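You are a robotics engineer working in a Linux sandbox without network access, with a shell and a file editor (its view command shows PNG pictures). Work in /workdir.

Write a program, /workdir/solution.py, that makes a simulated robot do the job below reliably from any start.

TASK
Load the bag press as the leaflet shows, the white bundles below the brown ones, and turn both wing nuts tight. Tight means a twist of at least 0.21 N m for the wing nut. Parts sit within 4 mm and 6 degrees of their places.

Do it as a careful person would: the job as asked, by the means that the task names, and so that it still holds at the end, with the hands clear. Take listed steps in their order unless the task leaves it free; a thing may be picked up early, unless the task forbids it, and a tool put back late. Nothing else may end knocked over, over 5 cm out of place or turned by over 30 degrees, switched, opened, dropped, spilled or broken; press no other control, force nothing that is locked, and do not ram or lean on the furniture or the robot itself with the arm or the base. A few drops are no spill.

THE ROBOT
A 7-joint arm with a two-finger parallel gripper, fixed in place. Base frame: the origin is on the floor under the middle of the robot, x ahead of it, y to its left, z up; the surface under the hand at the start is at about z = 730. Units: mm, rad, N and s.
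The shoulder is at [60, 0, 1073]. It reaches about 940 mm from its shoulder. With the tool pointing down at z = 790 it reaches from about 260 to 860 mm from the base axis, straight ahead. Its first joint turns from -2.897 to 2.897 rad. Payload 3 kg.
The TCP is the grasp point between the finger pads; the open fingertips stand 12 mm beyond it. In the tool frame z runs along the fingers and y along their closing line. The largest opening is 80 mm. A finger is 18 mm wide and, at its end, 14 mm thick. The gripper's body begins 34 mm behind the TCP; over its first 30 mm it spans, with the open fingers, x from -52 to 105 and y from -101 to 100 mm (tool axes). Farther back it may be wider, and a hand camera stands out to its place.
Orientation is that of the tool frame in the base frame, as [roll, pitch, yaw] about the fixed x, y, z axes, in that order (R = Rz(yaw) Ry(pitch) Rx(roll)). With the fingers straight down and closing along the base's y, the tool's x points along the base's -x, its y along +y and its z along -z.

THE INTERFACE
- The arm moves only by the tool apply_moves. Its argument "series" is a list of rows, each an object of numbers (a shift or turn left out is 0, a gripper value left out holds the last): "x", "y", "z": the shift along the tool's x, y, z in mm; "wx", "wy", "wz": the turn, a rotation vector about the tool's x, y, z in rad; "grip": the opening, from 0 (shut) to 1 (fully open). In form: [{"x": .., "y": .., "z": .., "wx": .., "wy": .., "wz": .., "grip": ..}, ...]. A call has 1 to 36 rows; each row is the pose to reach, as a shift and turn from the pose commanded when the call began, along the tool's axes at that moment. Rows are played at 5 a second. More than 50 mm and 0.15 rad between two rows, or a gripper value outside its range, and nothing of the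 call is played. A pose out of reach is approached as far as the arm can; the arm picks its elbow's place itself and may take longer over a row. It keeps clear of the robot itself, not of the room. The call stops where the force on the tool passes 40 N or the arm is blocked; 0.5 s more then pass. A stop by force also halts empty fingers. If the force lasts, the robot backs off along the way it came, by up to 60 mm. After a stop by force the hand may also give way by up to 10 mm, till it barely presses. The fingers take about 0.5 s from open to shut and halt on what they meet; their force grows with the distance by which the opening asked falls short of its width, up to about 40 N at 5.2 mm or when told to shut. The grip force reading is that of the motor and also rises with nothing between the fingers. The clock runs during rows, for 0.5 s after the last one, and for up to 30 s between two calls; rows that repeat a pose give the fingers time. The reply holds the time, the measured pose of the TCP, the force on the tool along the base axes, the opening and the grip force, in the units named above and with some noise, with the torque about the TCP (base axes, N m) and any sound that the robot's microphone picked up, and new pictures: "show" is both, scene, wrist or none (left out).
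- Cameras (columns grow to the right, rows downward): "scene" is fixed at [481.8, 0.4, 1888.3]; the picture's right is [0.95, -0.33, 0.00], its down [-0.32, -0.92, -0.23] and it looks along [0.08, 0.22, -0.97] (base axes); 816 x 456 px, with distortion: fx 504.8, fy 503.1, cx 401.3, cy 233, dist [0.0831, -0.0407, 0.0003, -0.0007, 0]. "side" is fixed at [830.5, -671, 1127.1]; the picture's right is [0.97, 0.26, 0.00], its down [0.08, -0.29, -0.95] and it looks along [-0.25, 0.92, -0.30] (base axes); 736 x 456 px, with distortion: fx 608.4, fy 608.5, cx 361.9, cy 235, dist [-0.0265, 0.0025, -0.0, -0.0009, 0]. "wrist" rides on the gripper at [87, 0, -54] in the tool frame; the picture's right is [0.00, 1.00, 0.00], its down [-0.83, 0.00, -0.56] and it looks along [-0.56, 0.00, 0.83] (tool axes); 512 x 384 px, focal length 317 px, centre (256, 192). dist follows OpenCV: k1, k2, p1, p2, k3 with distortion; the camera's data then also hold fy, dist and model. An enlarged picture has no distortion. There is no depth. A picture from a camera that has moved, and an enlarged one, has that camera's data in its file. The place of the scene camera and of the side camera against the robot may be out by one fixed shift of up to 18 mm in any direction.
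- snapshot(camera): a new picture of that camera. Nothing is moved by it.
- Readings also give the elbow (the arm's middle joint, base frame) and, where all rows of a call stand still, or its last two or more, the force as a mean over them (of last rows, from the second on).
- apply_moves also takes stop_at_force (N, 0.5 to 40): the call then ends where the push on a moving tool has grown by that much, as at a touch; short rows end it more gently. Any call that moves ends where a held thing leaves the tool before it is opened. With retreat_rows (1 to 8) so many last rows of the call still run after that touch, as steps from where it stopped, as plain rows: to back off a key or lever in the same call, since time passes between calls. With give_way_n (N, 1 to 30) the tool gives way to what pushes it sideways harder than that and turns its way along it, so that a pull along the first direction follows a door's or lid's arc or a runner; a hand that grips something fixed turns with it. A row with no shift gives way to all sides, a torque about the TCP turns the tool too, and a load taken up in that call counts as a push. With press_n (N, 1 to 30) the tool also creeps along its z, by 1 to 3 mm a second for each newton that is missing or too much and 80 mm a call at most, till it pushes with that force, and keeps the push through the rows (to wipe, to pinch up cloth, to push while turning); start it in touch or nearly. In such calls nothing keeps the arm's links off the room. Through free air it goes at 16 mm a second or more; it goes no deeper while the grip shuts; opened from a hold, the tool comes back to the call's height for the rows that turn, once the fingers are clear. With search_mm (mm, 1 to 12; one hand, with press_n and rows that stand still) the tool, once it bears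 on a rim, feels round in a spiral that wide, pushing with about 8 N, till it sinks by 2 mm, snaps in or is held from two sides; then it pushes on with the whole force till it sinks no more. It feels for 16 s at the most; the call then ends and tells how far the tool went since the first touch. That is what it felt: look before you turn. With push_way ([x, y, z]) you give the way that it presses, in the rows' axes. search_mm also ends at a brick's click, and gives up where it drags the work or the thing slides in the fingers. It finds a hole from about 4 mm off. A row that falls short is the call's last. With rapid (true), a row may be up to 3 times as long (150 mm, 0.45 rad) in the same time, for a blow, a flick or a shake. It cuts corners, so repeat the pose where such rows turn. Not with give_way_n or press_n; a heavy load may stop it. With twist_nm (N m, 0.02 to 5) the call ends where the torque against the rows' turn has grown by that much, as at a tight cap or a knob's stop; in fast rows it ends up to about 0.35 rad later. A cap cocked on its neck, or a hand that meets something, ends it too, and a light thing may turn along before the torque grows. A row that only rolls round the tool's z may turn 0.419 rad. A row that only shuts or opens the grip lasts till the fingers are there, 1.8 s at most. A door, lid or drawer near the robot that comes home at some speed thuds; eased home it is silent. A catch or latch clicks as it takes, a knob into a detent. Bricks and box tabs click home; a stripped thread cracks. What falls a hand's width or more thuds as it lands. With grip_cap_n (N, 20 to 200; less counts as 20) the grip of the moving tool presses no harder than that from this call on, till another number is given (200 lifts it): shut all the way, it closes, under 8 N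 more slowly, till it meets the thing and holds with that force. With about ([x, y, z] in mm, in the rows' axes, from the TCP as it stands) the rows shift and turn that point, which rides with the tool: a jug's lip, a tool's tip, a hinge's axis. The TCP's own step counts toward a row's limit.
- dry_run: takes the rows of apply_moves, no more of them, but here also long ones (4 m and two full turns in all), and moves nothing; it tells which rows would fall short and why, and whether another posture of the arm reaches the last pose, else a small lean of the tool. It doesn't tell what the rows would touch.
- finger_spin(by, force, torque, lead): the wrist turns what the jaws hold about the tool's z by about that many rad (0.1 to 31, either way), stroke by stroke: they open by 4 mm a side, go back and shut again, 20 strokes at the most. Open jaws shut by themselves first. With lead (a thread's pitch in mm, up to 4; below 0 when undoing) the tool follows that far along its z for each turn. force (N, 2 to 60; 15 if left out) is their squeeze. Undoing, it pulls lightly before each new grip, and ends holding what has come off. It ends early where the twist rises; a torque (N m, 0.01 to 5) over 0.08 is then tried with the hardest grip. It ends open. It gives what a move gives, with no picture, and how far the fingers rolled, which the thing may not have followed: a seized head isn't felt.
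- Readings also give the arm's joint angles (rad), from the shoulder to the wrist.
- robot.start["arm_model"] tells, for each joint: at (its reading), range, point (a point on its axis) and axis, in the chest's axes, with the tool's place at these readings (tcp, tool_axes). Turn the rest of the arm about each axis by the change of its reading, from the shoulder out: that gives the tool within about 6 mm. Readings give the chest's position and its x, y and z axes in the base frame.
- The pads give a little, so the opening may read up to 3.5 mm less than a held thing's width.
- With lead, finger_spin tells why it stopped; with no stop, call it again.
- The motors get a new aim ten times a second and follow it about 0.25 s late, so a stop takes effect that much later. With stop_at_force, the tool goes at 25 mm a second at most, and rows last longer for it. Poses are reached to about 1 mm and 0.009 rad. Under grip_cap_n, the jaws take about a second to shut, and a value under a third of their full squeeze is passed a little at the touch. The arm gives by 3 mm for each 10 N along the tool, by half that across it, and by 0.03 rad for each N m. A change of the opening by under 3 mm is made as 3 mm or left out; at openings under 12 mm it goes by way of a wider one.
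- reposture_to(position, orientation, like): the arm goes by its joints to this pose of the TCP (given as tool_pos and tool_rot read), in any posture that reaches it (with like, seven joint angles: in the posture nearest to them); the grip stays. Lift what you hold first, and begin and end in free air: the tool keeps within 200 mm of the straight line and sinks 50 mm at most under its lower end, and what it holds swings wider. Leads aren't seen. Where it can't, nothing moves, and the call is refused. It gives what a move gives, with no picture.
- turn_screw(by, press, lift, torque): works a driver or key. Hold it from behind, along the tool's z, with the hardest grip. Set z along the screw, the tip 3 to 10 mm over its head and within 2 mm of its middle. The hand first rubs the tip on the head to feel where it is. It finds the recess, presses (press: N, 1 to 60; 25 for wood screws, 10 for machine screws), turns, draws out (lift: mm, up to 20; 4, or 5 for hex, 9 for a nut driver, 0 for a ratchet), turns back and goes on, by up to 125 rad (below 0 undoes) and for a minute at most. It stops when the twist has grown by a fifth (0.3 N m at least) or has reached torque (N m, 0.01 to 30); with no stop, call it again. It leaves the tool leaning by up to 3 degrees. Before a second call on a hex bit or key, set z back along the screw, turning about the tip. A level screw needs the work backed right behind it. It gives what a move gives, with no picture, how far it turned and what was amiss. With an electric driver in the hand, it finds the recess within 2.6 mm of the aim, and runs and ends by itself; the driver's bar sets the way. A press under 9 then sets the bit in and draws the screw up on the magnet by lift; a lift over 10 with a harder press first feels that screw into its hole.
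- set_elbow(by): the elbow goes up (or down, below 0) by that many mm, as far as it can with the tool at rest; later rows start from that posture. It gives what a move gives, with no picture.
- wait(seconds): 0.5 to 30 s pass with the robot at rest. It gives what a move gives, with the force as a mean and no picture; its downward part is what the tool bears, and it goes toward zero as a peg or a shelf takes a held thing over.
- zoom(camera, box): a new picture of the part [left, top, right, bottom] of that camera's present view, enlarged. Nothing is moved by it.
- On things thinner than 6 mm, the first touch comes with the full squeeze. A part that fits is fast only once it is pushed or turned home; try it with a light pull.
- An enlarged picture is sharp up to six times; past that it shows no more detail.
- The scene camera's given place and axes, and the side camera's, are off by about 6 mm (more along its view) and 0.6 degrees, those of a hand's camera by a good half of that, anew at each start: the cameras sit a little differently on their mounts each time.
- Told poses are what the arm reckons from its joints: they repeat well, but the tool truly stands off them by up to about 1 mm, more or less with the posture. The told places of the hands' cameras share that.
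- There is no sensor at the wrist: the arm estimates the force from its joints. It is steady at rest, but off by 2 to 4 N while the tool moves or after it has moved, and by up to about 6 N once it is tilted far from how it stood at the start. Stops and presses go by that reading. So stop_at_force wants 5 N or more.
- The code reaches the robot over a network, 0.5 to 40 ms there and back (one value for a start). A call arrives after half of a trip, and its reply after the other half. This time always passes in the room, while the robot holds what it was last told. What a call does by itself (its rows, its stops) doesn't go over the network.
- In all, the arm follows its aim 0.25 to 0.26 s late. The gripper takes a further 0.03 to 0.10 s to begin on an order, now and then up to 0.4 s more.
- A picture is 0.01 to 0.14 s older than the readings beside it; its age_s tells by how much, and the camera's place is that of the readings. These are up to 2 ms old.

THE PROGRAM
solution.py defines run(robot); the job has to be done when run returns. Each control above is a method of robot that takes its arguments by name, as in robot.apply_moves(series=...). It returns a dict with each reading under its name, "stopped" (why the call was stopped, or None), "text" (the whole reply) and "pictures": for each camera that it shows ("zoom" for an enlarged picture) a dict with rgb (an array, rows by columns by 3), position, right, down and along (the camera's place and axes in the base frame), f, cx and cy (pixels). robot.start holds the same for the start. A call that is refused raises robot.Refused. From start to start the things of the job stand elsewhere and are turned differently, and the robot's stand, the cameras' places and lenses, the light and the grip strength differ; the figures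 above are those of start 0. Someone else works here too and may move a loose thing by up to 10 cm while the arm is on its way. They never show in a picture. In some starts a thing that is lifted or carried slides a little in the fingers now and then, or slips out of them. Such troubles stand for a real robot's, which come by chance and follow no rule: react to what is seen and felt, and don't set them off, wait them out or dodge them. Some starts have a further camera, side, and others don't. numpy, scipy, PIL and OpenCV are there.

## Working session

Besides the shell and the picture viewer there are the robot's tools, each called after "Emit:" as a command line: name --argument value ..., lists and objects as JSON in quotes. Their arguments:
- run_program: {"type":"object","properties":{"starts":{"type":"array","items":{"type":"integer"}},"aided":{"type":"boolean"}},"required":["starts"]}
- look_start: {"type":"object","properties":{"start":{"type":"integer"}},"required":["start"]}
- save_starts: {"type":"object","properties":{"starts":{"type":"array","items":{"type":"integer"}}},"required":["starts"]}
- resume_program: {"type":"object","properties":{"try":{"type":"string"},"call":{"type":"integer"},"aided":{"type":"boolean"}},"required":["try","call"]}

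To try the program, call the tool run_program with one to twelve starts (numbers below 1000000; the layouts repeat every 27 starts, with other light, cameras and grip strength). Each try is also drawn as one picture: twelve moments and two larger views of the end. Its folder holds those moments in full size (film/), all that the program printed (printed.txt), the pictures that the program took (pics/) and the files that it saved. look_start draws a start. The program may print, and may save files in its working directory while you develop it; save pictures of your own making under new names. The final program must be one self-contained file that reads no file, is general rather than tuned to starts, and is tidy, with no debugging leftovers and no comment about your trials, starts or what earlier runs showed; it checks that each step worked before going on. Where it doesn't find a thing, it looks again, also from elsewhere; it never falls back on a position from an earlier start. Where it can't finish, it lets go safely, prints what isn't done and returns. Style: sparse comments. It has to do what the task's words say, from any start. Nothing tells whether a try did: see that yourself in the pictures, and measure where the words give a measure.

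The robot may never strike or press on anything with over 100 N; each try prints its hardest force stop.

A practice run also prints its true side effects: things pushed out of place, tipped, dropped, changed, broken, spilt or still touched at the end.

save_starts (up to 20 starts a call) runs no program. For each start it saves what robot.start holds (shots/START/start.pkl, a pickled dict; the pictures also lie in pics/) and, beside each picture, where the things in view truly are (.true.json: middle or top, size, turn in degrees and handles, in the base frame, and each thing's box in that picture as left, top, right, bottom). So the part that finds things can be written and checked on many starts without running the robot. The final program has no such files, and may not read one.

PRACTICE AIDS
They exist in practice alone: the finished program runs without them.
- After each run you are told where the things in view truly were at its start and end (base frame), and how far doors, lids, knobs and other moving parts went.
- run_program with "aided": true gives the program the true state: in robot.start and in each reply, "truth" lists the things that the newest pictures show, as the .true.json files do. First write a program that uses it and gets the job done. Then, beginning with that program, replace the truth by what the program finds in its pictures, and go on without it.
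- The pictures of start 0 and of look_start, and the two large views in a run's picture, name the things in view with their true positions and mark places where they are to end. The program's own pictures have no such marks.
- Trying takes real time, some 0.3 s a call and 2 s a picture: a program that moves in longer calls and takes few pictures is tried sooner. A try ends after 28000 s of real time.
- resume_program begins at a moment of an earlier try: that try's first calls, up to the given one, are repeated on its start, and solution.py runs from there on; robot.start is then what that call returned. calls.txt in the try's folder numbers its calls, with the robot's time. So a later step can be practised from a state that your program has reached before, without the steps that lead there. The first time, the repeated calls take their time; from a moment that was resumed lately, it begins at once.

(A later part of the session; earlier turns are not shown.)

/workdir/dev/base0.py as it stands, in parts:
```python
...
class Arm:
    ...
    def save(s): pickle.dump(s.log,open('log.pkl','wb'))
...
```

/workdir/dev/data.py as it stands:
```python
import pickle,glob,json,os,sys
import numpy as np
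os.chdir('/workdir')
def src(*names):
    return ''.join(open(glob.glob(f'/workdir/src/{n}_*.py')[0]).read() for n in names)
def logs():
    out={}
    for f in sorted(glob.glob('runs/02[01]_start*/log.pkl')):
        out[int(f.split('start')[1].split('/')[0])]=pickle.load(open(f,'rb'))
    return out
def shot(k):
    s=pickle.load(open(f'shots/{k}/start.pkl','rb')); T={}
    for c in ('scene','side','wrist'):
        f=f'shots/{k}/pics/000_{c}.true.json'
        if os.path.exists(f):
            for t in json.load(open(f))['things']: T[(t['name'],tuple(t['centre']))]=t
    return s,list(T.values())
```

Emit:
run_program --starts '[1000,1001,1002,1003,1004,1005,1006,1007,1008,1009,1010,1011]'

```text
start 1000: the program ran to its end; ended at 492 s after 267 calls; force stops 0; side effects: none; picture: runs/041_start1000/film.png
truly, at the start (base frame, mm): press bed middle [725.0, -12.0, 801.0], turned -90.0 degrees; white bag bundle middle [663.0, 278.0, 738.0], turned -3.0 degrees; press board middle [682.0, -206.0, 735.0], turned -4.0 degrees; white bag bundle middle [562.0, -59.0, 738.0], turned -77.0 degrees; press board middle [733.0, -314.0, 735.0], turned 2.0 degrees; brown bag bundle middle [657.0, 188.0, 738.0], turned 2.0 degrees; press board middle [670.0, -470.0, 735.0], turned -19.0 degrees; brown bag bundle middle [624.0, 374.0, 738.0], turned 9.0 degrees; press beam middle [888.0, -7.0, 741.0], turned -64.0 degrees; washer middle [820.0, 255.0, 748.0], turned -81.0 degrees; washer middle [829.0, 201.0, 748.0], turned -81.0 degrees; wing nut middle [576.0, 505.0, 739.0], turned -51.0 degrees; wing nut middle [670.0, 507.0, 739.0], turned -16.0 degrees
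truly, at the end (base frame, mm): press bed middle [725.0, -12.0, 801.0], turned -90.0 degrees; white bag bundle middle [663.0, 278.0, 738.0], turned -3.0 degrees; press board middle [682.0, -206.0, 735.0], turned -4.0 degrees; white bag bundle middle [562.0, -59.0, 738.0], turned -77.0 degrees; press board middle [733.0, -314.0, 735.0], turned 2.0 degrees; brown bag bundle middle [657.0, 188.0, 738.0], turned 2.0 degrees; press board middle [670.0, -470.0, 735.0], turned -19.0 degrees; brown bag bundle middle [624.0, 374.0, 738.0], turned 9.0 degrees; press beam middle [888.0, -7.0, 741.0], turned -64.0 degrees; washer middle [820.0, 255.0, 748.0], turned -81.0 degrees; washer middle [829.0, 201.0, 748.0], turned -81.0 degrees; wing nut middle [576.0, 505.0, 739.0], turned -51.0 degrees; wing nut middle [670.0, 507.0, 739.0], turned -16.0 degrees
Stopped at finding the press: the studs aren't to be seen. Not done: finding the press, layer 1 (white bundle), layer 2 (board), layer 3 (white bundle), layer 4 (board), layer 5 (brown bundle), layer 6 (board), layer 7 (brown bundle), layer 8 (beam), washer 1, washer 2, wing nut 1, wing nut 2, tightening the wing nuts.
calls 267 troubles: adjust the studs aren't to be seen | adjust the studs aren't to be seen | adjust the studs aren't to be seen | adjust the studs aren't to be seen | adjust the studs aren't to be seen | adjust the studs aren't to be seen | adjust the studs aren't to be seen | adjust the studs aren't to be seen | adjust the studs aren't to be seen | adjust the studs aren't to be seen | adjust the studs aren't to be seen | adjust the studs aren't to be seen

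start 1001: the program ran to its end; ended at 1356 s after 925 calls; force stops 0; side effects: none; picture: runs/041_start1001/film.png
truly, at the start (base frame, mm): press bed middle [459.0, 467.0, 801.0], turned -43.0 degrees; white bag bundle middle [135.0, 604.0, 738.0], turned 39.0 degrees; press board middle [597.0, 319.0, 735.0], turned 38.0 degrees; white bag bundle middle [334.0, 387.0, 738.0], turned -41.0 degrees; press board middle [637.0, 232.0, 735.0], turned 43.0 degrees; brown bag bundle middle [244.0, 578.0, 738.0], turned 54.0 degrees; press board middle [780.0, 108.0, 735.0], turned -107.0 degrees; brown bag bundle middle [27.0, 708.0, 738.0], turned -172.0 degrees; press beam middle [516.0, 577.0, 741.0], turned -51.0 degrees; washer middle [306.0, 725.0, 748.0], turned -43.0 degrees; washer middle [347.0, 688.0, 748.0], turned -43.0 degrees; wing nut middle [154.0, 755.0, 739.0], turned 160.0 degrees; wing nut middle [413.0, 768.0, 739.0], turned -153.0 degrees
truly, at the end (base frame, mm): press bed middle [459.0, 468.0, 801.0], turned -43.0 degrees; white bag bundle middle [459.0, 469.0, 778.0], turned -43.0 degrees; press board middle [460.0, 468.0, 817.0], turned 137.0 degrees; white bag bundle middle [460.0, 467.0, 752.0], turned -43.0 degrees; press board middle [459.0, 468.0, 765.0], turned 137.0 degrees; brown bag bundle middle [460.0, 468.0, 804.0], turned -43.0 degrees; press board middle [459.0, 469.0, 791.0], turned -43.0 degrees; brown bag bundle middle [459.0, 468.0, 830.0], turned 137.0 degrees; press beam middle [459.0, 467.0, 849.0], turned -43.0 degrees; washer middle [538.0, 394.0, 862.0], turned -72.0 degrees; washer middle [380.0, 541.0, 862.0], turned -58.0 degrees; wing nut middle [538.0, 394.0, 877.0], turned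 -65.0 degrees; wing nut middle [341.0, 581.0, 743.0], turned 42.0 degrees
Stopped at wing nut 2: no nut is to be found within reach. Not done: wing nut 2, tightening the wing nuts.
calls 925 troubles: hold_over row 5: the held thing left the tool | hold_over row 8: the held thing left the tool | stand_nut no nut is to be found within reach | stand_nut no nut is to be found within reach | stand_nut no nut is to be found within reach

start 1002: the program ran to its end; ended at 1510 s after 1060 calls; force stops 0; side effects: none; picture: runs/041_start1002/film.png
truly, at the start (base frame, mm): press bed middle [405.0, 423.0, 801.0], turned -41.0 degrees; white bag bundle middle [168.0, 577.0, 738.0], turned 48.0 degrees; press board middle [632.0, 364.0, 735.0], turned 46.0 degrees; white bag bundle middle [289.0, 379.0, 738.0], turned 131.0 degrees; press board middle [637.0, 245.0, 735.0], turned 50.0 degrees; brown bag bundle middle [252.0, 550.0, 738.0], turned 45.0 degrees; press board middle [747.0, 60.0, 735.0], turned -7.0 degrees; brown bag bundle middle [76.0, 757.0, 738.0], turned 119.0 degrees; press beam middle [531.0, 551.0, 741.0], turned 148.0 degrees; washer middle [320.0, 686.0, 748.0], turned -48.0 degrees; washer middle [356.0, 645.0, 748.0], turned -48.0 degrees; wing nut middle [455.0, 769.0, 739.0], turned 169.0 degrees; wing nut middle [383.0, 800.0, 739.0], turned -84.0 degrees
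truly, at the end (base frame, mm): press bed middle [405.0, 423.0, 801.0], turned -41.0 degrees; white bag bundle middle [405.0, 423.0, 778.0], turned -41.0 degrees; press board middle [405.0, 422.0, 791.0], turned 138.0 degrees; white bag bundle middle [406.0, 423.0, 752.0], turned 138.0 degrees; press board middle [405.0, 424.0, 765.0], turned 139.0 degrees; brown bag bundle middle [406.0, 423.0, 829.0], turned -42.0 degrees; press board middle [405.0, 423.0, 816.0], turned -42.0 degrees; brown bag bundle middle [404.0, 423.0, 804.0], turned 138.0 degrees; press beam middle [405.0, 423.0, 848.0], turned 138.0 degrees; washer middle [486.0, 351.0, 861.0], turned -78.0 degrees; washer middle [324.0, 495.0, 861.0], turned -48.0 degrees; wing nut middle [517.0, 793.0, 738.0], turned -180.0 degrees; wing nut middle [486.0, 351.0, 877.0], turned 115.0 degrees
Stopped at wing nut 2: no nut is to be found within reach. Not done: wing nut 2, tightening the wing nuts.
calls 1060 troubles: hold_over row 8: the held thing left the tool | put_washer the washer doesn't go down | take the grip missed the nut | check the nut isn't where it was | set_down the nut slipped out | stand_nut no nut is to be found within reach | stand_nut no nut is to be found within reach | stand_nut no nut is to be found within reach

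start 1003: the program ran to its end; ended at 1234 s after 856 calls; force stops 0; side effects: none; picture: runs/041_start1003/film.png
truly, at the start (base frame, mm): press bed middle [371.0, 371.0, 801.0], turned -45.0 degrees; white bag bundle middle [96.0, 529.0, 738.0], turned 51.0 degrees; press board middle [464.0, 191.0, 735.0], turned 45.0 degrees; white bag bundle middle [326.0, 237.0, 738.0], turned -79.0 degrees; press board middle [595.0, 179.0, 735.0], turned 40.0 degrees; brown bag bundle middle [185.0, 452.0, 738.0], turned 48.0 degrees; press board middle [638.0, 69.0, 735.0], turned -135.0 degrees; brown bag bundle middle [-49.0, 607.0, 738.0], turned -24.0 degrees; press beam middle [446.0, 575.0, 741.0], turned 128.0 degrees; washer middle [210.0, 631.0, 748.0], turned -49.0 degrees; washer middle [246.0, 589.0, 748.0], turned -49.0 degrees; wing nut middle [295.0, 745.0, 739.0], turned -12.0 degrees; wing nut middle [374.0, 507.0, 739.0], turned 158.0 degrees; washer rest middle [196.0, 646.0, 738.0], turned -49.0 degrees
truly, at the end (base frame, mm): press bed middle [371.0, 370.0, 801.0], turned -45.0 degrees; white bag bundle middle [372.0, 372.0, 776.0], turned -45.0 degrees; press board middle [371.0, 370.0, 764.0], turned -45.0 degrees; white bag bundle middle [370.0, 372.0, 752.0], turned -45.0 degrees; press board middle [372.0, 372.0, 789.0], turned 135.0 degrees; brown bag bundle middle [372.0, 371.0, 802.0], turned -45.0 degrees; press board middle [371.0, 372.0, 815.0], turned -45.0 degrees; brown bag bundle middle [371.0, 371.0, 827.0], turned -45.0 degrees; press beam middle [371.0, 372.0, 846.0], turned 135.0 degrees; washer middle [295.0, 448.0, 859.0], turned -66.0 degrees; washer middle [448.0, 294.0, 859.0], turned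 -102.0 degrees; wing nut middle [447.0, 294.0, 874.0], turned -29.0 degrees; wing nut middle [295.0, 447.0, 874.0], turned 35.0 degrees
calls 856 troubles: check the board isn't where it was | put_washer the washer doesn't go down | set_down the nut slipped out

start 1004: the program ran to its end; ended at 1123 s after 755 calls; force stops 0; side effects: none; picture: runs/041_start1004/film.png
truly, at the start (base frame, mm): press bed middle [490.0, 360.0, 801.0], turned -66.0 degrees; white bag bundle middle [184.0, 488.0, 738.0], turned 40.0 degrees; press board middle [611.0, 178.0, 735.0], turned 47.0 degrees; white bag bundle middle [390.0, 244.0, 738.0], turned 132.0 degrees; press board middle [658.0, 110.0, 735.0], turned 46.0 degrees; brown bag bundle middle [255.0, 416.0, 738.0], turned 52.0 degrees; press board middle [807.0, 46.0, 735.0], turned 78.0 degrees; brown bag bundle middle [100.0, 591.0, 738.0], turned 100.0 degrees; press beam middle [690.0, 383.0, 741.0], turned 136.0 degrees; washer middle [346.0, 587.0, 748.0], turned -51.0 degrees; washer middle [380.0, 544.0, 748.0], turned -51.0 degrees; wing nut middle [509.0, 582.0, 739.0], turned -142.0 degrees; wing nut middle [569.0, 506.0, 739.0], turned 125.0 degrees
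truly, at the end (base frame, mm): press bed middle [490.0, 359.0, 801.0], turned -66.0 degrees; white bag bundle middle [490.0, 359.0, 776.0], turned -66.0 degrees; press board middle [491.0, 361.0, 764.0], turned 114.0 degrees; white bag bundle middle [490.0, 359.0, 751.0], turned 114.0 degrees; press board middle [490.0, 361.0, 789.0], turned 114.0 degrees; brown bag bundle middle [491.0, 360.0, 802.0], turned -66.0 degrees; press board middle [491.0, 360.0, 815.0], turned 114.0 degrees; brown bag bundle middle [491.0, 360.0, 827.0], turned 114.0 degrees; press beam middle [491.0, 360.0, 846.0], turned 114.0 degrees; washer middle [446.0, 459.0, 859.0], turned -67.0 degrees; washer middle [535.0, 261.0, 859.0], turned -82.0 degrees; wing nut middle [534.0, 261.0, 874.0], turned -37.0 degrees; wing nut middle [446.0, 458.0, 874.0], turned 55.0 degrees
calls 755 troubles:

start 1005: the program ran to its end; ended at 1149 s after 745 calls; force stops 0; side effects: none; picture: runs/041_start1005/film.png
truly, at the start (base frame, mm): press bed middle [511.0, 425.0, 801.0], turned -40.0 degrees; white bag bundle middle [246.0, 573.0, 738.0], turned 47.0 degrees; press board middle [627.0, 262.0, 735.0], turned 47.0 degrees; white bag bundle middle [411.0, 340.0, 738.0], turned -60.0 degrees; press board middle [711.0, 230.0, 735.0], turned 45.0 degrees; brown bag bundle middle [309.0, 505.0, 738.0], turned 47.0 degrees; press board middle [846.0, 135.0, 735.0], turned -97.0 degrees; brown bag bundle middle [128.0, 649.0, 738.0], turned -16.0 degrees; press beam middle [455.0, 749.0, 741.0], turned -42.0 degrees; washer middle [358.0, 715.0, 748.0], turned -36.0 degrees; washer middle [403.0, 683.0, 748.0], turned -36.0 degrees; wing nut middle [186.0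, 727.0, 739.0], turned -139.0 degrees; wing nut middle [416.0, 597.0, 739.0], turned -32.0 degrees; washer rest middle [342.0, 727.0, 738.0], turned -36.0 degrees
truly, at the end (base frame, mm): press bed middle [511.0, 424.0, 801.0], turned -40.0 degrees; white bag bundle middle [512.0, 425.0, 776.0], turned -40.0 degrees; press board middle [512.0, 424.0, 764.0], turned -40.0 degrees; white bag bundle middle [512.0, 424.0, 751.0], turned -39.0 degrees; press board middle [512.0, 425.0, 789.0], turned 141.0 degrees; brown bag bundle middle [511.0, 425.0, 802.0], turned -39.0 degrees; press board middle [512.0, 425.0, 815.0], turned -40.0 degrees; brown bag bundle middle [512.0, 425.0, 827.0], turned -39.0 degrees; press beam middle [512.0, 425.0, 846.0], turned -39.0 degrees; washer middle [428.0, 494.0, 859.0], turned -51.0 degrees; washer middle [595.0, 356.0, 859.0], turned -67.0 degrees; wing nut middle [428.0, 493.0, 874.0], turned 33.0 degrees; wing nut middle [594.0, 355.0, 874.0], turned 147.0 degrees
calls 745 troubles:

start 1006: the program ran to its end; ended at 1418 s after 913 calls; force stops 2, the hardest at 40 N; side effects: none; picture: runs/041_start1006/film.png
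truly, at the start (base frame, mm): press bed middle [543.0, -52.0, 801.0], turned -83.0 degrees; white bag bundle middle [459.0, 240.0, 738.0], turned 1.0 degrees; press board middle [511.0, -251.0, 735.0], turned 2.0 degrees; white bag bundle middle [403.0, -46.0, 738.0], turned 96.0 degrees; press board middle [486.0, -334.0, 735.0], turned 1.0 degrees; brown bag bundle middle [486.0, 163.0, 738.0], turned -3.0 degrees; press board middle [602.0, -463.0, 735.0], turned 174.0 degrees; brown bag bundle middle [428.0, 320.0, 738.0], turned 4.0 degrees; press beam middle [665.0, -13.0, 741.0], turned 87.0 degrees; washer middle [637.0, 238.0, 748.0], turned -95.0 degrees; washer middle [632.0, 183.0, 748.0], turned -95.0 degrees; wing nut middle [548.0, 391.0, 739.0], turned -92.0 degrees; wing nut middle [389.0, 408.0, 739.0], turned 41.0 degrees
truly, at the end (base frame, mm): press bed middle [543.0, -53.0, 801.0], turned -82.0 degrees; white bag bundle middle [544.0, -53.0, 776.0], turned -82.0 degrees; press board middle [543.0, -52.0, 815.0], turned 98.0 degrees; white bag bundle middle [544.0, -53.0, 751.0], turned 97.0 degrees; press board middle [544.0, -52.0, 763.0], turned 98.0 degrees; brown bag bundle middle [543.0, -54.0, 828.0], turned -83.0 degrees; press board middle [544.0, -52.0, 789.0], turned -82.0 degrees; brown bag bundle middle [543.0, -53.0, 802.0], turned -82.0 degrees; press beam middle [544.0, -54.0, 847.0], turned 98.0 degrees; washer middle [529.0, 55.0, 859.0], turned -110.0 degrees; washer middle [558.0, -160.0, 859.0], turned -136.0 degrees; wing nut middle [557.0, -160.0, 874.0], turned -128.0 degrees; wing nut middle [528.0, 54.0, 874.0], turned 76.0 degrees
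calls 913 troubles: hold_over row 4: the held thing left the tool | check the white bundle isn't where it was | lay_slab the board doesn't go down | hold_over the washer slipped out

start 1007: the program ran to its end; ended at 1051 s after 712 calls; force stops 0; side effects: none; picture: runs/041_start1007/film.png
truly, at the start (base frame, mm): press bed middle [402.0, 346.0, 801.0], turned -53.0 degrees; white bag bundle middle [137.0, 477.0, 738.0], turned 57.0 degrees; press board middle [529.0, 165.0, 735.0], turned 41.0 degrees; white bag bundle middle [292.0, 284.0, 738.0], turned -36.0 degrees; press board middle [686.0, 162.0, 735.0], turned 45.0 degrees; brown bag bundle middle [215.0, 428.0, 738.0], turned 46.0 degrees; press board middle [682.0, 33.0, 735.0], turned 53.0 degrees; brown bag bundle middle [62.0, 680.0, 738.0], turned -86.0 degrees; press beam middle [527.0, 454.0, 741.0], turned -34.0 degrees; washer middle [272.0, 583.0, 748.0], turned -45.0 degrees; washer middle [311.0, 545.0, 748.0], turned -45.0 degrees; wing nut middle [382.0, 543.0, 739.0], turned 132.0 degrees; wing nut middle [342.0, 729.0, 739.0], turned -107.0 degrees; washer rest middle [258.0, 598.0, 738.0], turned -45.0 degrees; leaflet middle [666.0, 593.0, 863.0], turned -53.0 degrees
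truly, at the end (base frame, mm): press bed middle [402.0, 346.0, 801.0], turned -53.0 degrees; white bag bundle middle [404.0, 346.0, 776.0], turned -53.0 degrees; press board middle [403.0, 347.0, 815.0], turned 127.0 degrees; white bag bundle middle [401.0, 347.0, 751.0], turned -53.0 degrees; press board middle [403.0, 347.0, 789.0], turned 127.0 degrees; brown bag bundle middle [403.0, 347.0, 802.0], turned -53.0 degrees; press board middle [402.0, 347.0, 764.0], turned 127.0 degrees; brown bag bundle middle [403.0, 346.0, 828.0], turned 127.0 degrees; press beam middle [404.0, 346.0, 846.0], turned -53.0 degrees; washer middle [337.0, 433.0, 859.0], turned -61.0 degrees; washer middle [468.0, 260.0, 859.0], turned -75.0 degrees; wing nut middle [337.0, 432.0, 874.0], turned 127.0 degrees; wing nut middle [468.0, 260.0, 874.0], turned -78.0 degrees
calls 712 troubles: check the beam isn't where it was

start 1008: the program ran to its end; ended at 1987 s after 916 calls; force stops 1, the hardest at 40 N; side effects: none; picture: runs/041_start1008/film.png
truly, at the start (base frame, mm): press bed middle [449.0, 385.0, 801.0], turned -40.0 degrees; white bag bundle middle [154.0, 588.0, 738.0], turned -39.0 degrees; press board middle [625.0, 267.0, 735.0], turned 47.0 degrees; white bag bundle middle [356.0, 319.0, 738.0], turned 126.0 degrees; press board middle [694.0, 183.0, 735.0], turned 36.0 degrees; brown bag bundle middle [249.0, 491.0, 738.0], turned 43.0 degrees; press board middle [849.0, 119.0, 735.0], turned 64.0 degrees; brown bag bundle middle [127.0, 751.0, 738.0], turned -55.0 degrees; press beam middle [574.0, 542.0, 741.0], turned -47.0 degrees; washer middle [343.0, 654.0, 748.0], turned -45.0 degrees; washer middle [382.0, 615.0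, 748.0], turned -45.0 degrees; wing nut middle [418.0, 643.0, 739.0], turned 22.0 degrees; wing nut middle [412.0, 734.0, 739.0], turned 62.0 degrees
truly, at the end (base frame, mm): press bed middle [449.0, 385.0, 801.0], turned -40.0 degrees; white bag bundle middle [449.0, 386.0, 778.0], turned -40.0 degrees; press board middle [449.0, 385.0, 765.0], turned 140.0 degrees; white bag bundle middle [450.0, 385.0, 752.0], turned 140.0 degrees; press board middle [449.0, 386.0, 791.0], turned 140.0 degrees; brown bag bundle middle [449.0, 385.0, 804.0], turned -40.0 degrees; press board middle [450.0, 385.0, 817.0], turned 140.0 degrees; brown bag bundle middle [449.0, 387.0, 830.0], turned -40.0 degrees; press beam middle [688.0, 258.0, 741.0], turned -75.0 degrees; washer middle [343.0, 654.0, 748.0], turned -45.0 degrees; washer middle [382.0, 615.0, 748.0], turned -45.0 degrees; wing nut middle [418.0, 643.0, 739.0], turned 22.0 degrees; wing nut middle [412.0, 734.0, 739.0], turned 62.0 degrees
Stopped at layer 8 (beam): the brown bundle has been shifted. Not done: layer 8 (beam), washer 1, washer 2, wing nut 1, wing nut 2, tightening the wing nuts.
calls 916 troubles: hold_over row 5: the held thing left the tool | after_fall the brown bundle has been shifted | after_fall the brown bundle has been shifted | after_fall the brown bundle has been shifted | after_fall the brown bundle has been shifted | after_fall the brown bundle has been shifted | lay_slab the beam can't be brought into reach | lay_slab the beam can't be brought into reach | lay_slab the beam can't be brought into reach | hold_over the beam slipped out | after_fall the brown bundle has been shi

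start 1009: the program ran to its end; ended at 1103 s after 715 calls; force stops 0; side effects: none; picture: runs/041_start1009/film.png
truly, at the start (base frame, mm): press bed middle [488.0, 410.0, 801.0], turned -49.0 degrees; white bag bundle middle [269.0, 600.0, 738.0], turned 44.0 degrees; press board middle [659.0, 289.0, 735.0], turned 42.0 degrees; white bag bundle middle [375.0, 355.0, 738.0], turned 136.0 degrees; press board middle [675.0, 194.0, 735.0], turned 45.0 degrees; brown bag bundle middle [257.0, 478.0, 738.0], turned 47.0 degrees; press board middle [769.0, 23.0, 735.0], turned -77.0 degrees; brown bag bundle middle [98.0, 640.0, 738.0], turned -95.0 degrees; press beam middle [567.0, 496.0, 741.0], turned -47.0 degrees; washer middle [401.0, 690.0, 748.0], turned -51.0 degrees; washer middle [435.0, 647.0, 748.0], turned -51.0 degrees; wing nut middle [232.0, 701.0, 739.0], turned 175.0 degrees; wing nut middle [581.0, 600.0, 739.0], turned 67.0 degrees
truly, at the end (base frame, mm): press bed middle [488.0, 410.0, 801.0], turned -49.0 degrees; white bag bundle middle [489.0, 410.0, 776.0], turned -49.0 degrees; press board middle [489.0, 411.0, 789.0], turned 131.0 degrees; white bag bundle middle [490.0, 410.0, 751.0], turned 131.0 degrees; press board middle [488.0, 411.0, 764.0], turned 131.0 degrees; brown bag bundle middle [489.0, 410.0, 802.0], turned -49.0 degrees; press board middle [488.0, 410.0, 814.0], turned -49.0 degrees; brown bag bundle middle [489.0, 411.0, 827.0], turned 131.0 degrees; press beam middle [489.0, 410.0, 846.0], turned -49.0 degrees; washer middle [417.0, 492.0, 859.0], turned -63.0 degrees; washer middle [560.0, 328.0, 859.0], turned -82.0 degrees; wing nut middle [417.0, 491.0, 874.0], turned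 19.0 degrees; wing nut middle [559.0, 328.0, 874.0], turned -34.0 degrees
calls 715 troubles: check the white bundle isn't where it was

start 1010: the program ran to its end; ended at 1624 s after 1069 calls; force stops 0; side effects: none; picture: runs/041_start1010/film.png
truly, at the start (base frame, mm): press bed middle [676.0, -27.0, 801.0], turned -96.0 degrees; white bag bundle middle [840.0, 232.0, 738.0], turned 92.0 degrees; press board middle [706.0, -259.0, 735.0], turned -1.0 degrees; white bag bundle middle [555.0, 34.0, 738.0], turned -103.0 degrees; press board middle [665.0, -340.0, 735.0], turned 0.0 degrees; brown bag bundle middle [601.0, 230.0, 738.0], turned 11.0 degrees; press board middle [646.0, -519.0, 735.0], turned -76.0 degrees; brown bag bundle middle [617.0, 346.0, 738.0], turned 4.0 degrees; press beam middle [804.0, -62.0, 741.0], turned -93.0 degrees; washer middle [754.0, 240.0, 748.0], turned -87.0 degrees; washer middle [757.0, 185.0, 748.0], turned -87.0 degrees; wing nut middle [583.0, 426.0, 739.0], turned 119.0 degrees; wing nut middle [820.0, 425.0, 739.0], turned 134.0 degrees
truly, at the end (base frame, mm): press bed middle [675.0, -28.0, 801.0], turned -96.0 degrees; white bag bundle middle [677.0, -28.0, 776.0], turned 84.0 degrees; press board middle [676.0, -29.0, 789.0], turned 84.0 degrees; white bag bundle middle [676.0, -29.0, 751.0], turned -96.0 degrees; press board middle [676.0, -27.0, 764.0], turned 84.0 degrees; brown bag bundle middle [676.0, -28.0, 802.0], turned -96.0 degrees; press board middle [676.0, -29.0, 815.0], turned -96.0 degrees; brown bag bundle middle [676.0, -29.0, 827.0], turned -95.0 degrees; press beam middle [676.0, -28.0, 846.0], turned -96.0 degrees; washer middle [687.0, 80.0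, 859.0], turned -103.0 degrees; washer middle [665.0, -136.0, 859.0], turned -118.0 degrees; wing nut middle [686.0, 79.0, 874.0], turned 15.0 degrees; wing nut middle [664.0, -136.0, 874.0], turned -78.0 degrees
calls 1069 troubles: get_bearings the hand's camera couldn't be calibrated | check the board isn't where it was | hold_over the board slipped out | hold_over the board slipped out | lay_slab the beam doesn't go down | set_down row 8: the held thing left the tool | hold_over row 9: the held thing left the tool

start 1011: the program ran to its end; ended at 1208 s after 750 calls; force stops 0; side effects: none; picture: runs/041_start1011/film.png
truly, at the start (base frame, mm): press bed middle [535.0, 412.0, 801.0], turned -44.0 degrees; white bag bundle middle [550.0, 701.0, 738.0], turned -9.0 degrees; press board middle [637.0, 233.0, 735.0], turned 43.0 degrees; white bag bundle middle [400.0, 345.0, 738.0], turned 122.0 degrees; press board middle [704.0, 170.0, 735.0], turned 42.0 degrees; brown bag bundle middle [339.0, 483.0, 738.0], turned 42.0 degrees; press board middle [822.0, 30.0, 735.0], turned 5.0 degrees; brown bag bundle middle [171.0, 641.0, 738.0], turned 43.0 degrees; press beam middle [652.0, 478.0, 741.0], turned -43.0 degrees; washer middle [429.0, 639.0, 748.0], turned -45.0 degrees; washer middle [467.0, 600.0, 748.0], turned -45.0 degrees; wing nut middle [309.0, 606.0, 739.0], turned 85.0 degrees; wing nut middle [227.0, 496.0, 739.0], turned 143.0 degrees
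truly, at the end (base frame, mm): press bed middle [535.0, 413.0, 801.0], turned -44.0 degrees; white bag bundle middle [535.0, 413.0, 776.0], turned -43.0 degrees; press board middle [534.0, 414.0, 764.0], turned -44.0 degrees; white bag bundle middle [535.0, 412.0, 751.0], turned 136.0 degrees; press board middle [535.0, 414.0, 789.0], turned 137.0 degrees; brown bag bundle middle [536.0, 414.0, 802.0], turned -43.0 degrees; press board middle [536.0, 414.0, 815.0], turned -44.0 degrees; brown bag bundle middle [535.0, 413.0, 827.0], turned -43.0 degrees; press beam middle [537.0, 413.0, 846.0], turned -44.0 degrees; washer middle [458.0, 488.0, 859.0], turned -60.0 degrees; washer middle [614.0, 338.0, 859.0], turned -61.0 degrees; wing nut middle [457.0, 487.0, 874.0], turned 16.0 degrees; wing nut middle [613.0, 338.0, 874.0], turned -37.0 degrees
calls 750 troubles:
```

```bash
cd /workdir; cat > tmp/a.py <<'EOF'
exec(open('/workdir/dev/data.py').read()); exec(src('a','b','c','d','e','f'))
from PIL import Image
fs=sorted(f for f in glob.glob('runs/041_start1000/pics/*.png') if '/000_' not in f)[:7]
print(fs)
ims=[np.array(Image.open(f).convert('RGB').resize((384,288))) for f in fs[1:]]
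Image.fromarray(np.vstack([np.hstack(ims[:3]),np.hstack(ims[3:])])).save('tmp/m1.png')
EOF
python3 tmp/a.py; dev/lg 041_start1000 . 200 | head -8
```

```text
['runs/041_start1000/pics/003_scene.png', 'runs/041_start1000/pics/010_wrist.png', 'runs/041_start1000/pics/011_zoom.png', 'runs/041_start1000/pics/012_zoom.png', 'runs/041_start1000/pics/017_wrist.png', 'runs/041_start1000/pics/018_zoom.png', 'runs/041_start1000/pics/019_zoom.png']
> get_bearings #0
= read_scene . leaflet<994.3 23.4 730.0 -88.1>0.98 brown bundle<614.0 379.8 730.0 9.0>0.97 brown bundle<645.8 191.9 730.0 0.8>0.94 board<719.0 -314.4 730.0 1.8>0.97 bed<713.5 -10.2 730.0 89.6>0.97 boa
!! adjust the studs aren't to be seen
> recover #16
= grip 80 -> 80.00 <805.4 -8.8 1019.8 h-0.8/-0.2> F [-0.1, -2.1, -3.2] T -0.24 op 80.00 
> get_bearings #17
= read_scene . leaflet<994.3 23.4 730.0 -88.1>0.99 brown bundle<614.0 379.8 730.0 9.0>0.98 brown bundle<645.8 191.9 730.0 0.8>0.94 bed<713.5 -10.1 730.0 89.6>0.97 board<719.0 -314.4 730.0 1.8>0.97 boa
!! adjust the studs aren't to be seen
```

View /workdir/tmp/m1.png

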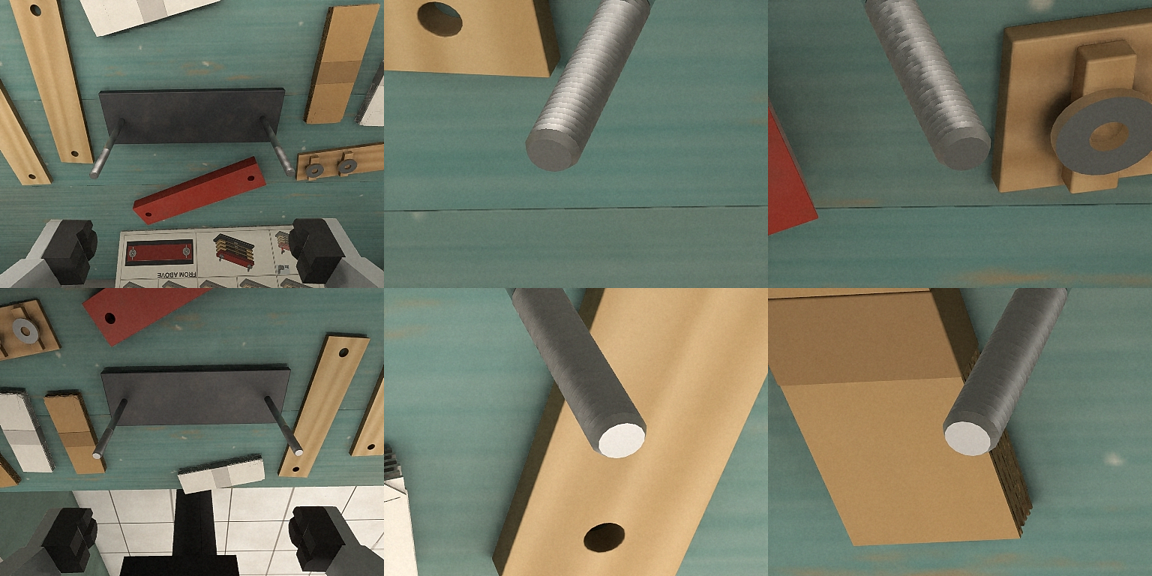

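```bash
cd /workdir; wc -l src/*; cat src/a_core.py src/b_arm.py
```

```text
   112 src/a_core.py
   201 src/b_arm.py
   202 src/c_view.py
   104 src/d_models.py
   253 src/e_find.py
   155 src/f_room.py
   273 src/g_plan.py
   106 src/h_hand.py
   405 src/i_eyes.py
   361 src/j_job.py
  2172 total
"""Loads the bag press and tightens its two wing nuts. Units: mm, rad, N."""
import heapq
import math
from contextlib import suppress
from dataclasses import dataclass
from functools import cache, partial
from itertools import islice, product, takewhile
from math import pi, radians

import cv2
import numpy as np
from scipy.optimize import least_squares
from scipy.spatial.transform import Rotation

UP = np.array([0.0, 0.0, 1.0])


class Trouble(Exception):
    """A step didn't work."""


class Missing(Trouble):
    """A full search found nothing."""


# ---------------------------------------------------------------- geometry

def rotation(vector):
    return cv2.Rodrigues(np.asarray(vector, float))[0]


def turn_between(a, b):
    """The turn from orientation a to b, as a vector in base axes."""
    return Rotation.from_matrix(b @ a.T).as_rotvec()


def yawed(angle):
    return rotation([0, 0, angle])


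def way(angle):
    return np.array([math.cos(angle), math.sin(angle), 0.0])


def heading(v):
    return math.atan2(v[1], v[0])


def wrap(angle, period=2 * pi):
    return (angle + period / 2) % period - period / 2


def length(v):
    return float(np.linalg.norm(v))


def at_height(p, z):
    return np.array([p[0], p[1], z])


def hand_at(angle, pitch=0.0):
    """Fingers down, the tool's x at this heading; a positive pitch raises the camera."""
    return yawed(angle) @ np.diag([1.0, -1.0, -1.0]) @ rotation([0, pitch, 0])


@dataclass
class Pose:
    p: np.ndarray
    R: np.ndarray

    def __matmul__(self, other):
        return Pose(self.p + self.R @ other.p, self.R @ other.R)

    def inverse(self):
        return Pose(-self.R.T @ self.p, self.R.T)

    def place(self, points):
        return np.asarray(points, float) @ self.R.T + self.p

    def local(self, points):
        return (np.asarray(points, float) - self.p) @ self.R

    def shifted(self, by):
        return Pose(self.p + by, self.R)

    def lifted_to(self, z):
        return Pose(at_height(self.p, z), self.R)

    def nudged(self, step):
        """Shifted and turned along its own axes."""
        return self @ Pose(np.asarray(step[:3], float), rotation(step[3:]))

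    def toward(self, other, part):
        return Pose(self.p + part * (other.p - self.p), rotation(part * turn_between(self.R, other.R)) @ self.R)

    def apart(self, other):
        return length(other.p - self.p), length(turn_between(self.R, other.R))

    def steps_to(self, other, step):
        off, askew = self.apart(other)
        n = max(1, math.ceil(off / step), math.ceil(askew / 0.13))
        return [self.toward(other, i / n) for i in range(1, n + 1)]

    @property
    def yaw(self):
        return heading(self.R[:, 0])


def frame(x=0.0, y=0.0, z=0.0, yaw=0.0):
    return Pose(np.array([x, y, z], float), yawed(yaw))


# ---------------------------------------------------------------- the arm

LIMB_RADIUS = 52.0


def tool_pose(reading):
    return Pose(np.array(reading["tool_pos"], float), Rotation.from_euler("xyz", reading["tool_rot"]).as_matrix())


class Chain:
    """The arm's kinematics, with the elbow kept upright."""

    def __init__(self, start):
        model = start["arm_model"]
        chest = Pose(np.array(start["chest position"], float), np.array(start["chest axes"], float).T)
        self.zero = np.array(model["at"])
        self.low, self.high = np.array(model["range"]).T
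        self.points = chest.place(model["point"])
        self.axes = np.array(model["axis"]) @ chest.R.T
        self.axes /= np.linalg.norm(self.axes, axis=1, keepdims=True)
        self.tool = Pose(chest.place(model["tcp"]), chest.R @ np.array(model["tool_axes"]).T)
        self.shoulder, elbow, wrist = self.points[[0, 3, 5]]
        self.span = length(elbow - self.shoulder) + length(wrist - elbow)
        self.wrist = self.tool.local(wrist)

    def azimuth(self, p):
        return heading(p - self.shoulder)

    def radius(self, p):
        return length((p - self.shoulder)[:2])

    def polar(self, azimuth, radius, z):
        return at_height(self.shoulder + radius * way(azimuth), z)

    def forward(self, q):
        R, t = np.eye(3), np.zeros(3)
        points, axes = np.empty((7, 3)), np.empty((7, 3))
        for i, angle in enumerate(q - self.zero):
            points[i], axes[i] = R @ self.points[i] + t, R @ self.axes[i]
            R = R @ rotation(self.axes[i] * angle)
            t = points[i] - R @ self.points[i]
        return Pose(t, R) @ self.tool, points, axes

    def limbs(self, q):
        """The middles of balls of LIMB_RADIUS that make up the wrist and the forearm."""
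        _, points, axes = self.forward(q)
        offsets = np.array([(0, -15), (0, 35), (0, 80), (-70, 70), (-140, 45), (-210, 0)])
        return np.vstack([points[5] + offsets @ axes[4:6], (points[5] + points[6]) / 2])

    def roll_of(self, pose):
        """Roughly the last joint's angle at this pose."""
        z = pose.R[:, 2]
        upright = rotation(np.cross(z, -UP) * math.acos(min(1, -z[2])) / max(length(z[:2]), 1e-9)) @ pose.R
        middle = (self.low[6] + self.high[6]) / 2
        return middle + wrap(pi - heading(upright[:, 0]) + self.azimuth(pose.p) - middle)

    def slack(self, pose):
        """How much farther the arm could stretch."""
        shoulder = pose.local(self.shoulder)
        return self.span - math.hypot(length(shoulder[:2]) - length(self.wrist[:2]), shoulder[2] - self.wrist[2])

    def solve(self, pose, margin=0.1):
        """Joint angles for the pose, or None where a joint would be nearer than margin to its stop."""
        if self.slack(pose) < 0:
            return None
        q = np.array([self.azimuth(pose.p), 0.6, 0, 1.6, 0, 0.9, self.roll_of(pose)])
        free = [0, 1, 3, 4, 5, 6]
        for _ in range(40):
            tool, points, axes = self.forward(q)
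            error = np.r_[(pose.p - tool.p) / 300, turn_between(tool.R, pose.R)]
            if length(error) < 2e-3:
                inside = np.all(q > self.low + margin) and np.all(q < self.high - margin)
                return q if inside and abs(q[4]) < 1.4 else None
            J = np.c_[np.cross(axes, tool.p - points) / 300, axes][free].T
            step = np.linalg.solve(J.T @ J + 1e-3 * np.eye(6), J.T @ error)
            q[free] += step * min(1, 0.5 / length(step))
            q[3] = max(q[3], 0.4)
        return None


class Arm:
    def __init__(self, robot):
        self.robot = robot
        self.chain = Chain(robot.start)
        self.note(robot.start)
        self.aim = self.pose

    def note(self, reply):
        self.reply = reply
        self.pose = tool_pose(reply)
        self.joints = np.array(reply["joint angles"])
        self.opening = reply["opening"]
        return reply

    def rows(self, poses):
        names = ("x", "y", "z", "wx", "wy", "wz")
        steps = [np.r_[pose.p - self.aim.p, turn_between(self.aim.R, pose.R)].reshape(2, 3) @ self.aim.R
                 for pose in poses]
        return [dict(zip(names, step.ravel().tolist())) for step in steps]

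    def play(self, poses, opening=None, **options):
        """Goes through the poses; tells whether it came to the last one."""
        for first in range(0, len(poses), 18):
            part = poses[first:first + 18]
            rows = self.rows(part)
            if opening is not None:
                rows[0]["grip"] = opening / 80
            self.note(self.robot.apply_moves(series=rows, **options))
            off, askew = self.pose.apart(part[-1])
            if self.reply["stopped"] or off > 6 or askew > 0.06:
                self.aim = self.pose
                return False
            self.aim = part[-1] if options else part[-1].toward(self.pose, 0.4)
        return True

    def line(self, goal, step=40, **options):
        return self.play(self.aim.steps_to(goal, step) + [goal], **options)

    def move(self, goal, **options):
        if not self.line(goal, **options):
            raise Trouble(self.reply["stopped"] or "the arm fell short")

    def settle(self, goal):
        """Works off what is left of the way after a move."""
        self.move(goal)
        for _ in range(4):
            off, askew = self.pose.apart(goal)
            if off < 0.5 and askew < 0.004:
                return
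            self.aim = self.pose.toward(self.aim, 0.3)
            self.play([goal] * 2)

    def lower(self, z, force, gentle=10):
        """Goes straight down to z, slowly for the last mm; tells whether it got there without a touch."""
        goal = self.aim.lifted_to(z)
        near = goal.lifted_to(min(z + gentle, self.aim.p[2]))
        poses = self.aim.steps_to(near, 20) + near.steps_to(goal, 2) + [goal]
        reached = self.play(poses, stop_at_force=force)
        self.aim = goal.lifted_to(self.aim.p[2])
        return reached

    def ease_off(self):
        """Takes the load off the hand after a touch from above."""
        self.play([self.aim.lifted_to(self.pose.p[2] + 0.5)] * 2)

    def roll(self, angle, sink, step, **options):
        """Turns about the tool's z and sinks along it; tells whether nothing stopped it."""
        n = math.ceil(abs(angle) / step)
        rows = [{"wz": angle * i / n, "z": sink * i / n} for i in range(1, n + 1)]
        self.note(self.robot.apply_moves(series=rows, **options))
        self.aim = self.pose if self.reply["stopped"] or "press_n" in options else self.aim.nudged([0, 0, sink, 0, 0, angle])
        return not self.reply["stopped"]

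    def grip(self, opening, **options):
        self.note(self.robot.apply_moves(series=[{"grip": opening / 80}] * 2, **options))
        return self.opening

    def travel(self, path, opening=None):
        """Follows a long path, and brings the elbow back upright where it drifts."""
        n = math.ceil((len(path) + 1) / math.ceil((len(path) + 1) / 14))
        path = path + path[-1:]
        for first in range(0, len(path), n):
            part = path[first:first + n]
            self.play(part, opening)
            if self.reply["stopped"]:
                raise Trouble(self.reply["stopped"])
            joints = self.chain.solve(part[-1], 0.02)
            if joints is not None and np.abs(joints - self.joints).max() > (0.3 if first + n < len(path) else 0.12):
                self.reposture(part[-1], joints)
        off, askew = self.pose.apart(path[-1])
        if off > 6 or askew > 0.06:
            raise Trouble("the arm fell short")

    def reposture(self, pose, joints):
        angles = Rotation.from_matrix(pose.R).as_euler("xyz")
        try:
            self.note(self.robot.reposture_to(position=pose.p.tolist(), orientation=angles.tolist(),
                                              like=joints.tolist()))
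        except self.robot.Refused:
            return
        self.aim = self.pose

    def sweep(self, start, goal):
        """Poses on an arc round the shoulder, rolling the way that the last joint allows."""
        chain = self.chain
        ends = []
        for pose in (start, goal):
            azimuth, roll = chain.azimuth(pose.p), chain.roll_of(pose)
            lean = turn_between(hand_at(pi - roll), yawed(-azimuth) @ pose.R)
            ends.append(np.r_[azimuth, chain.radius(pose.p), pose.p[2], roll, lean])

        def pose_at(s):
            azimuth, radius, z, roll, *lean = ends[0] + s * (ends[1] - ends[0])
            return Pose(chain.polar(azimuth, radius, z), yawed(azimuth) @ rotation(lean) @ hand_at(pi - roll))

        probes = [pose_at(s) for s in np.linspace(0, 1, 13)]
        gaps = np.array([a.apart(b) for a, b in zip(probes, probes[1:])])
        n = max(1, math.ceil(12 * (gaps / [42, 0.135]).max()))
        return [pose_at(i / n) for i in range(1, n + 1)]
```

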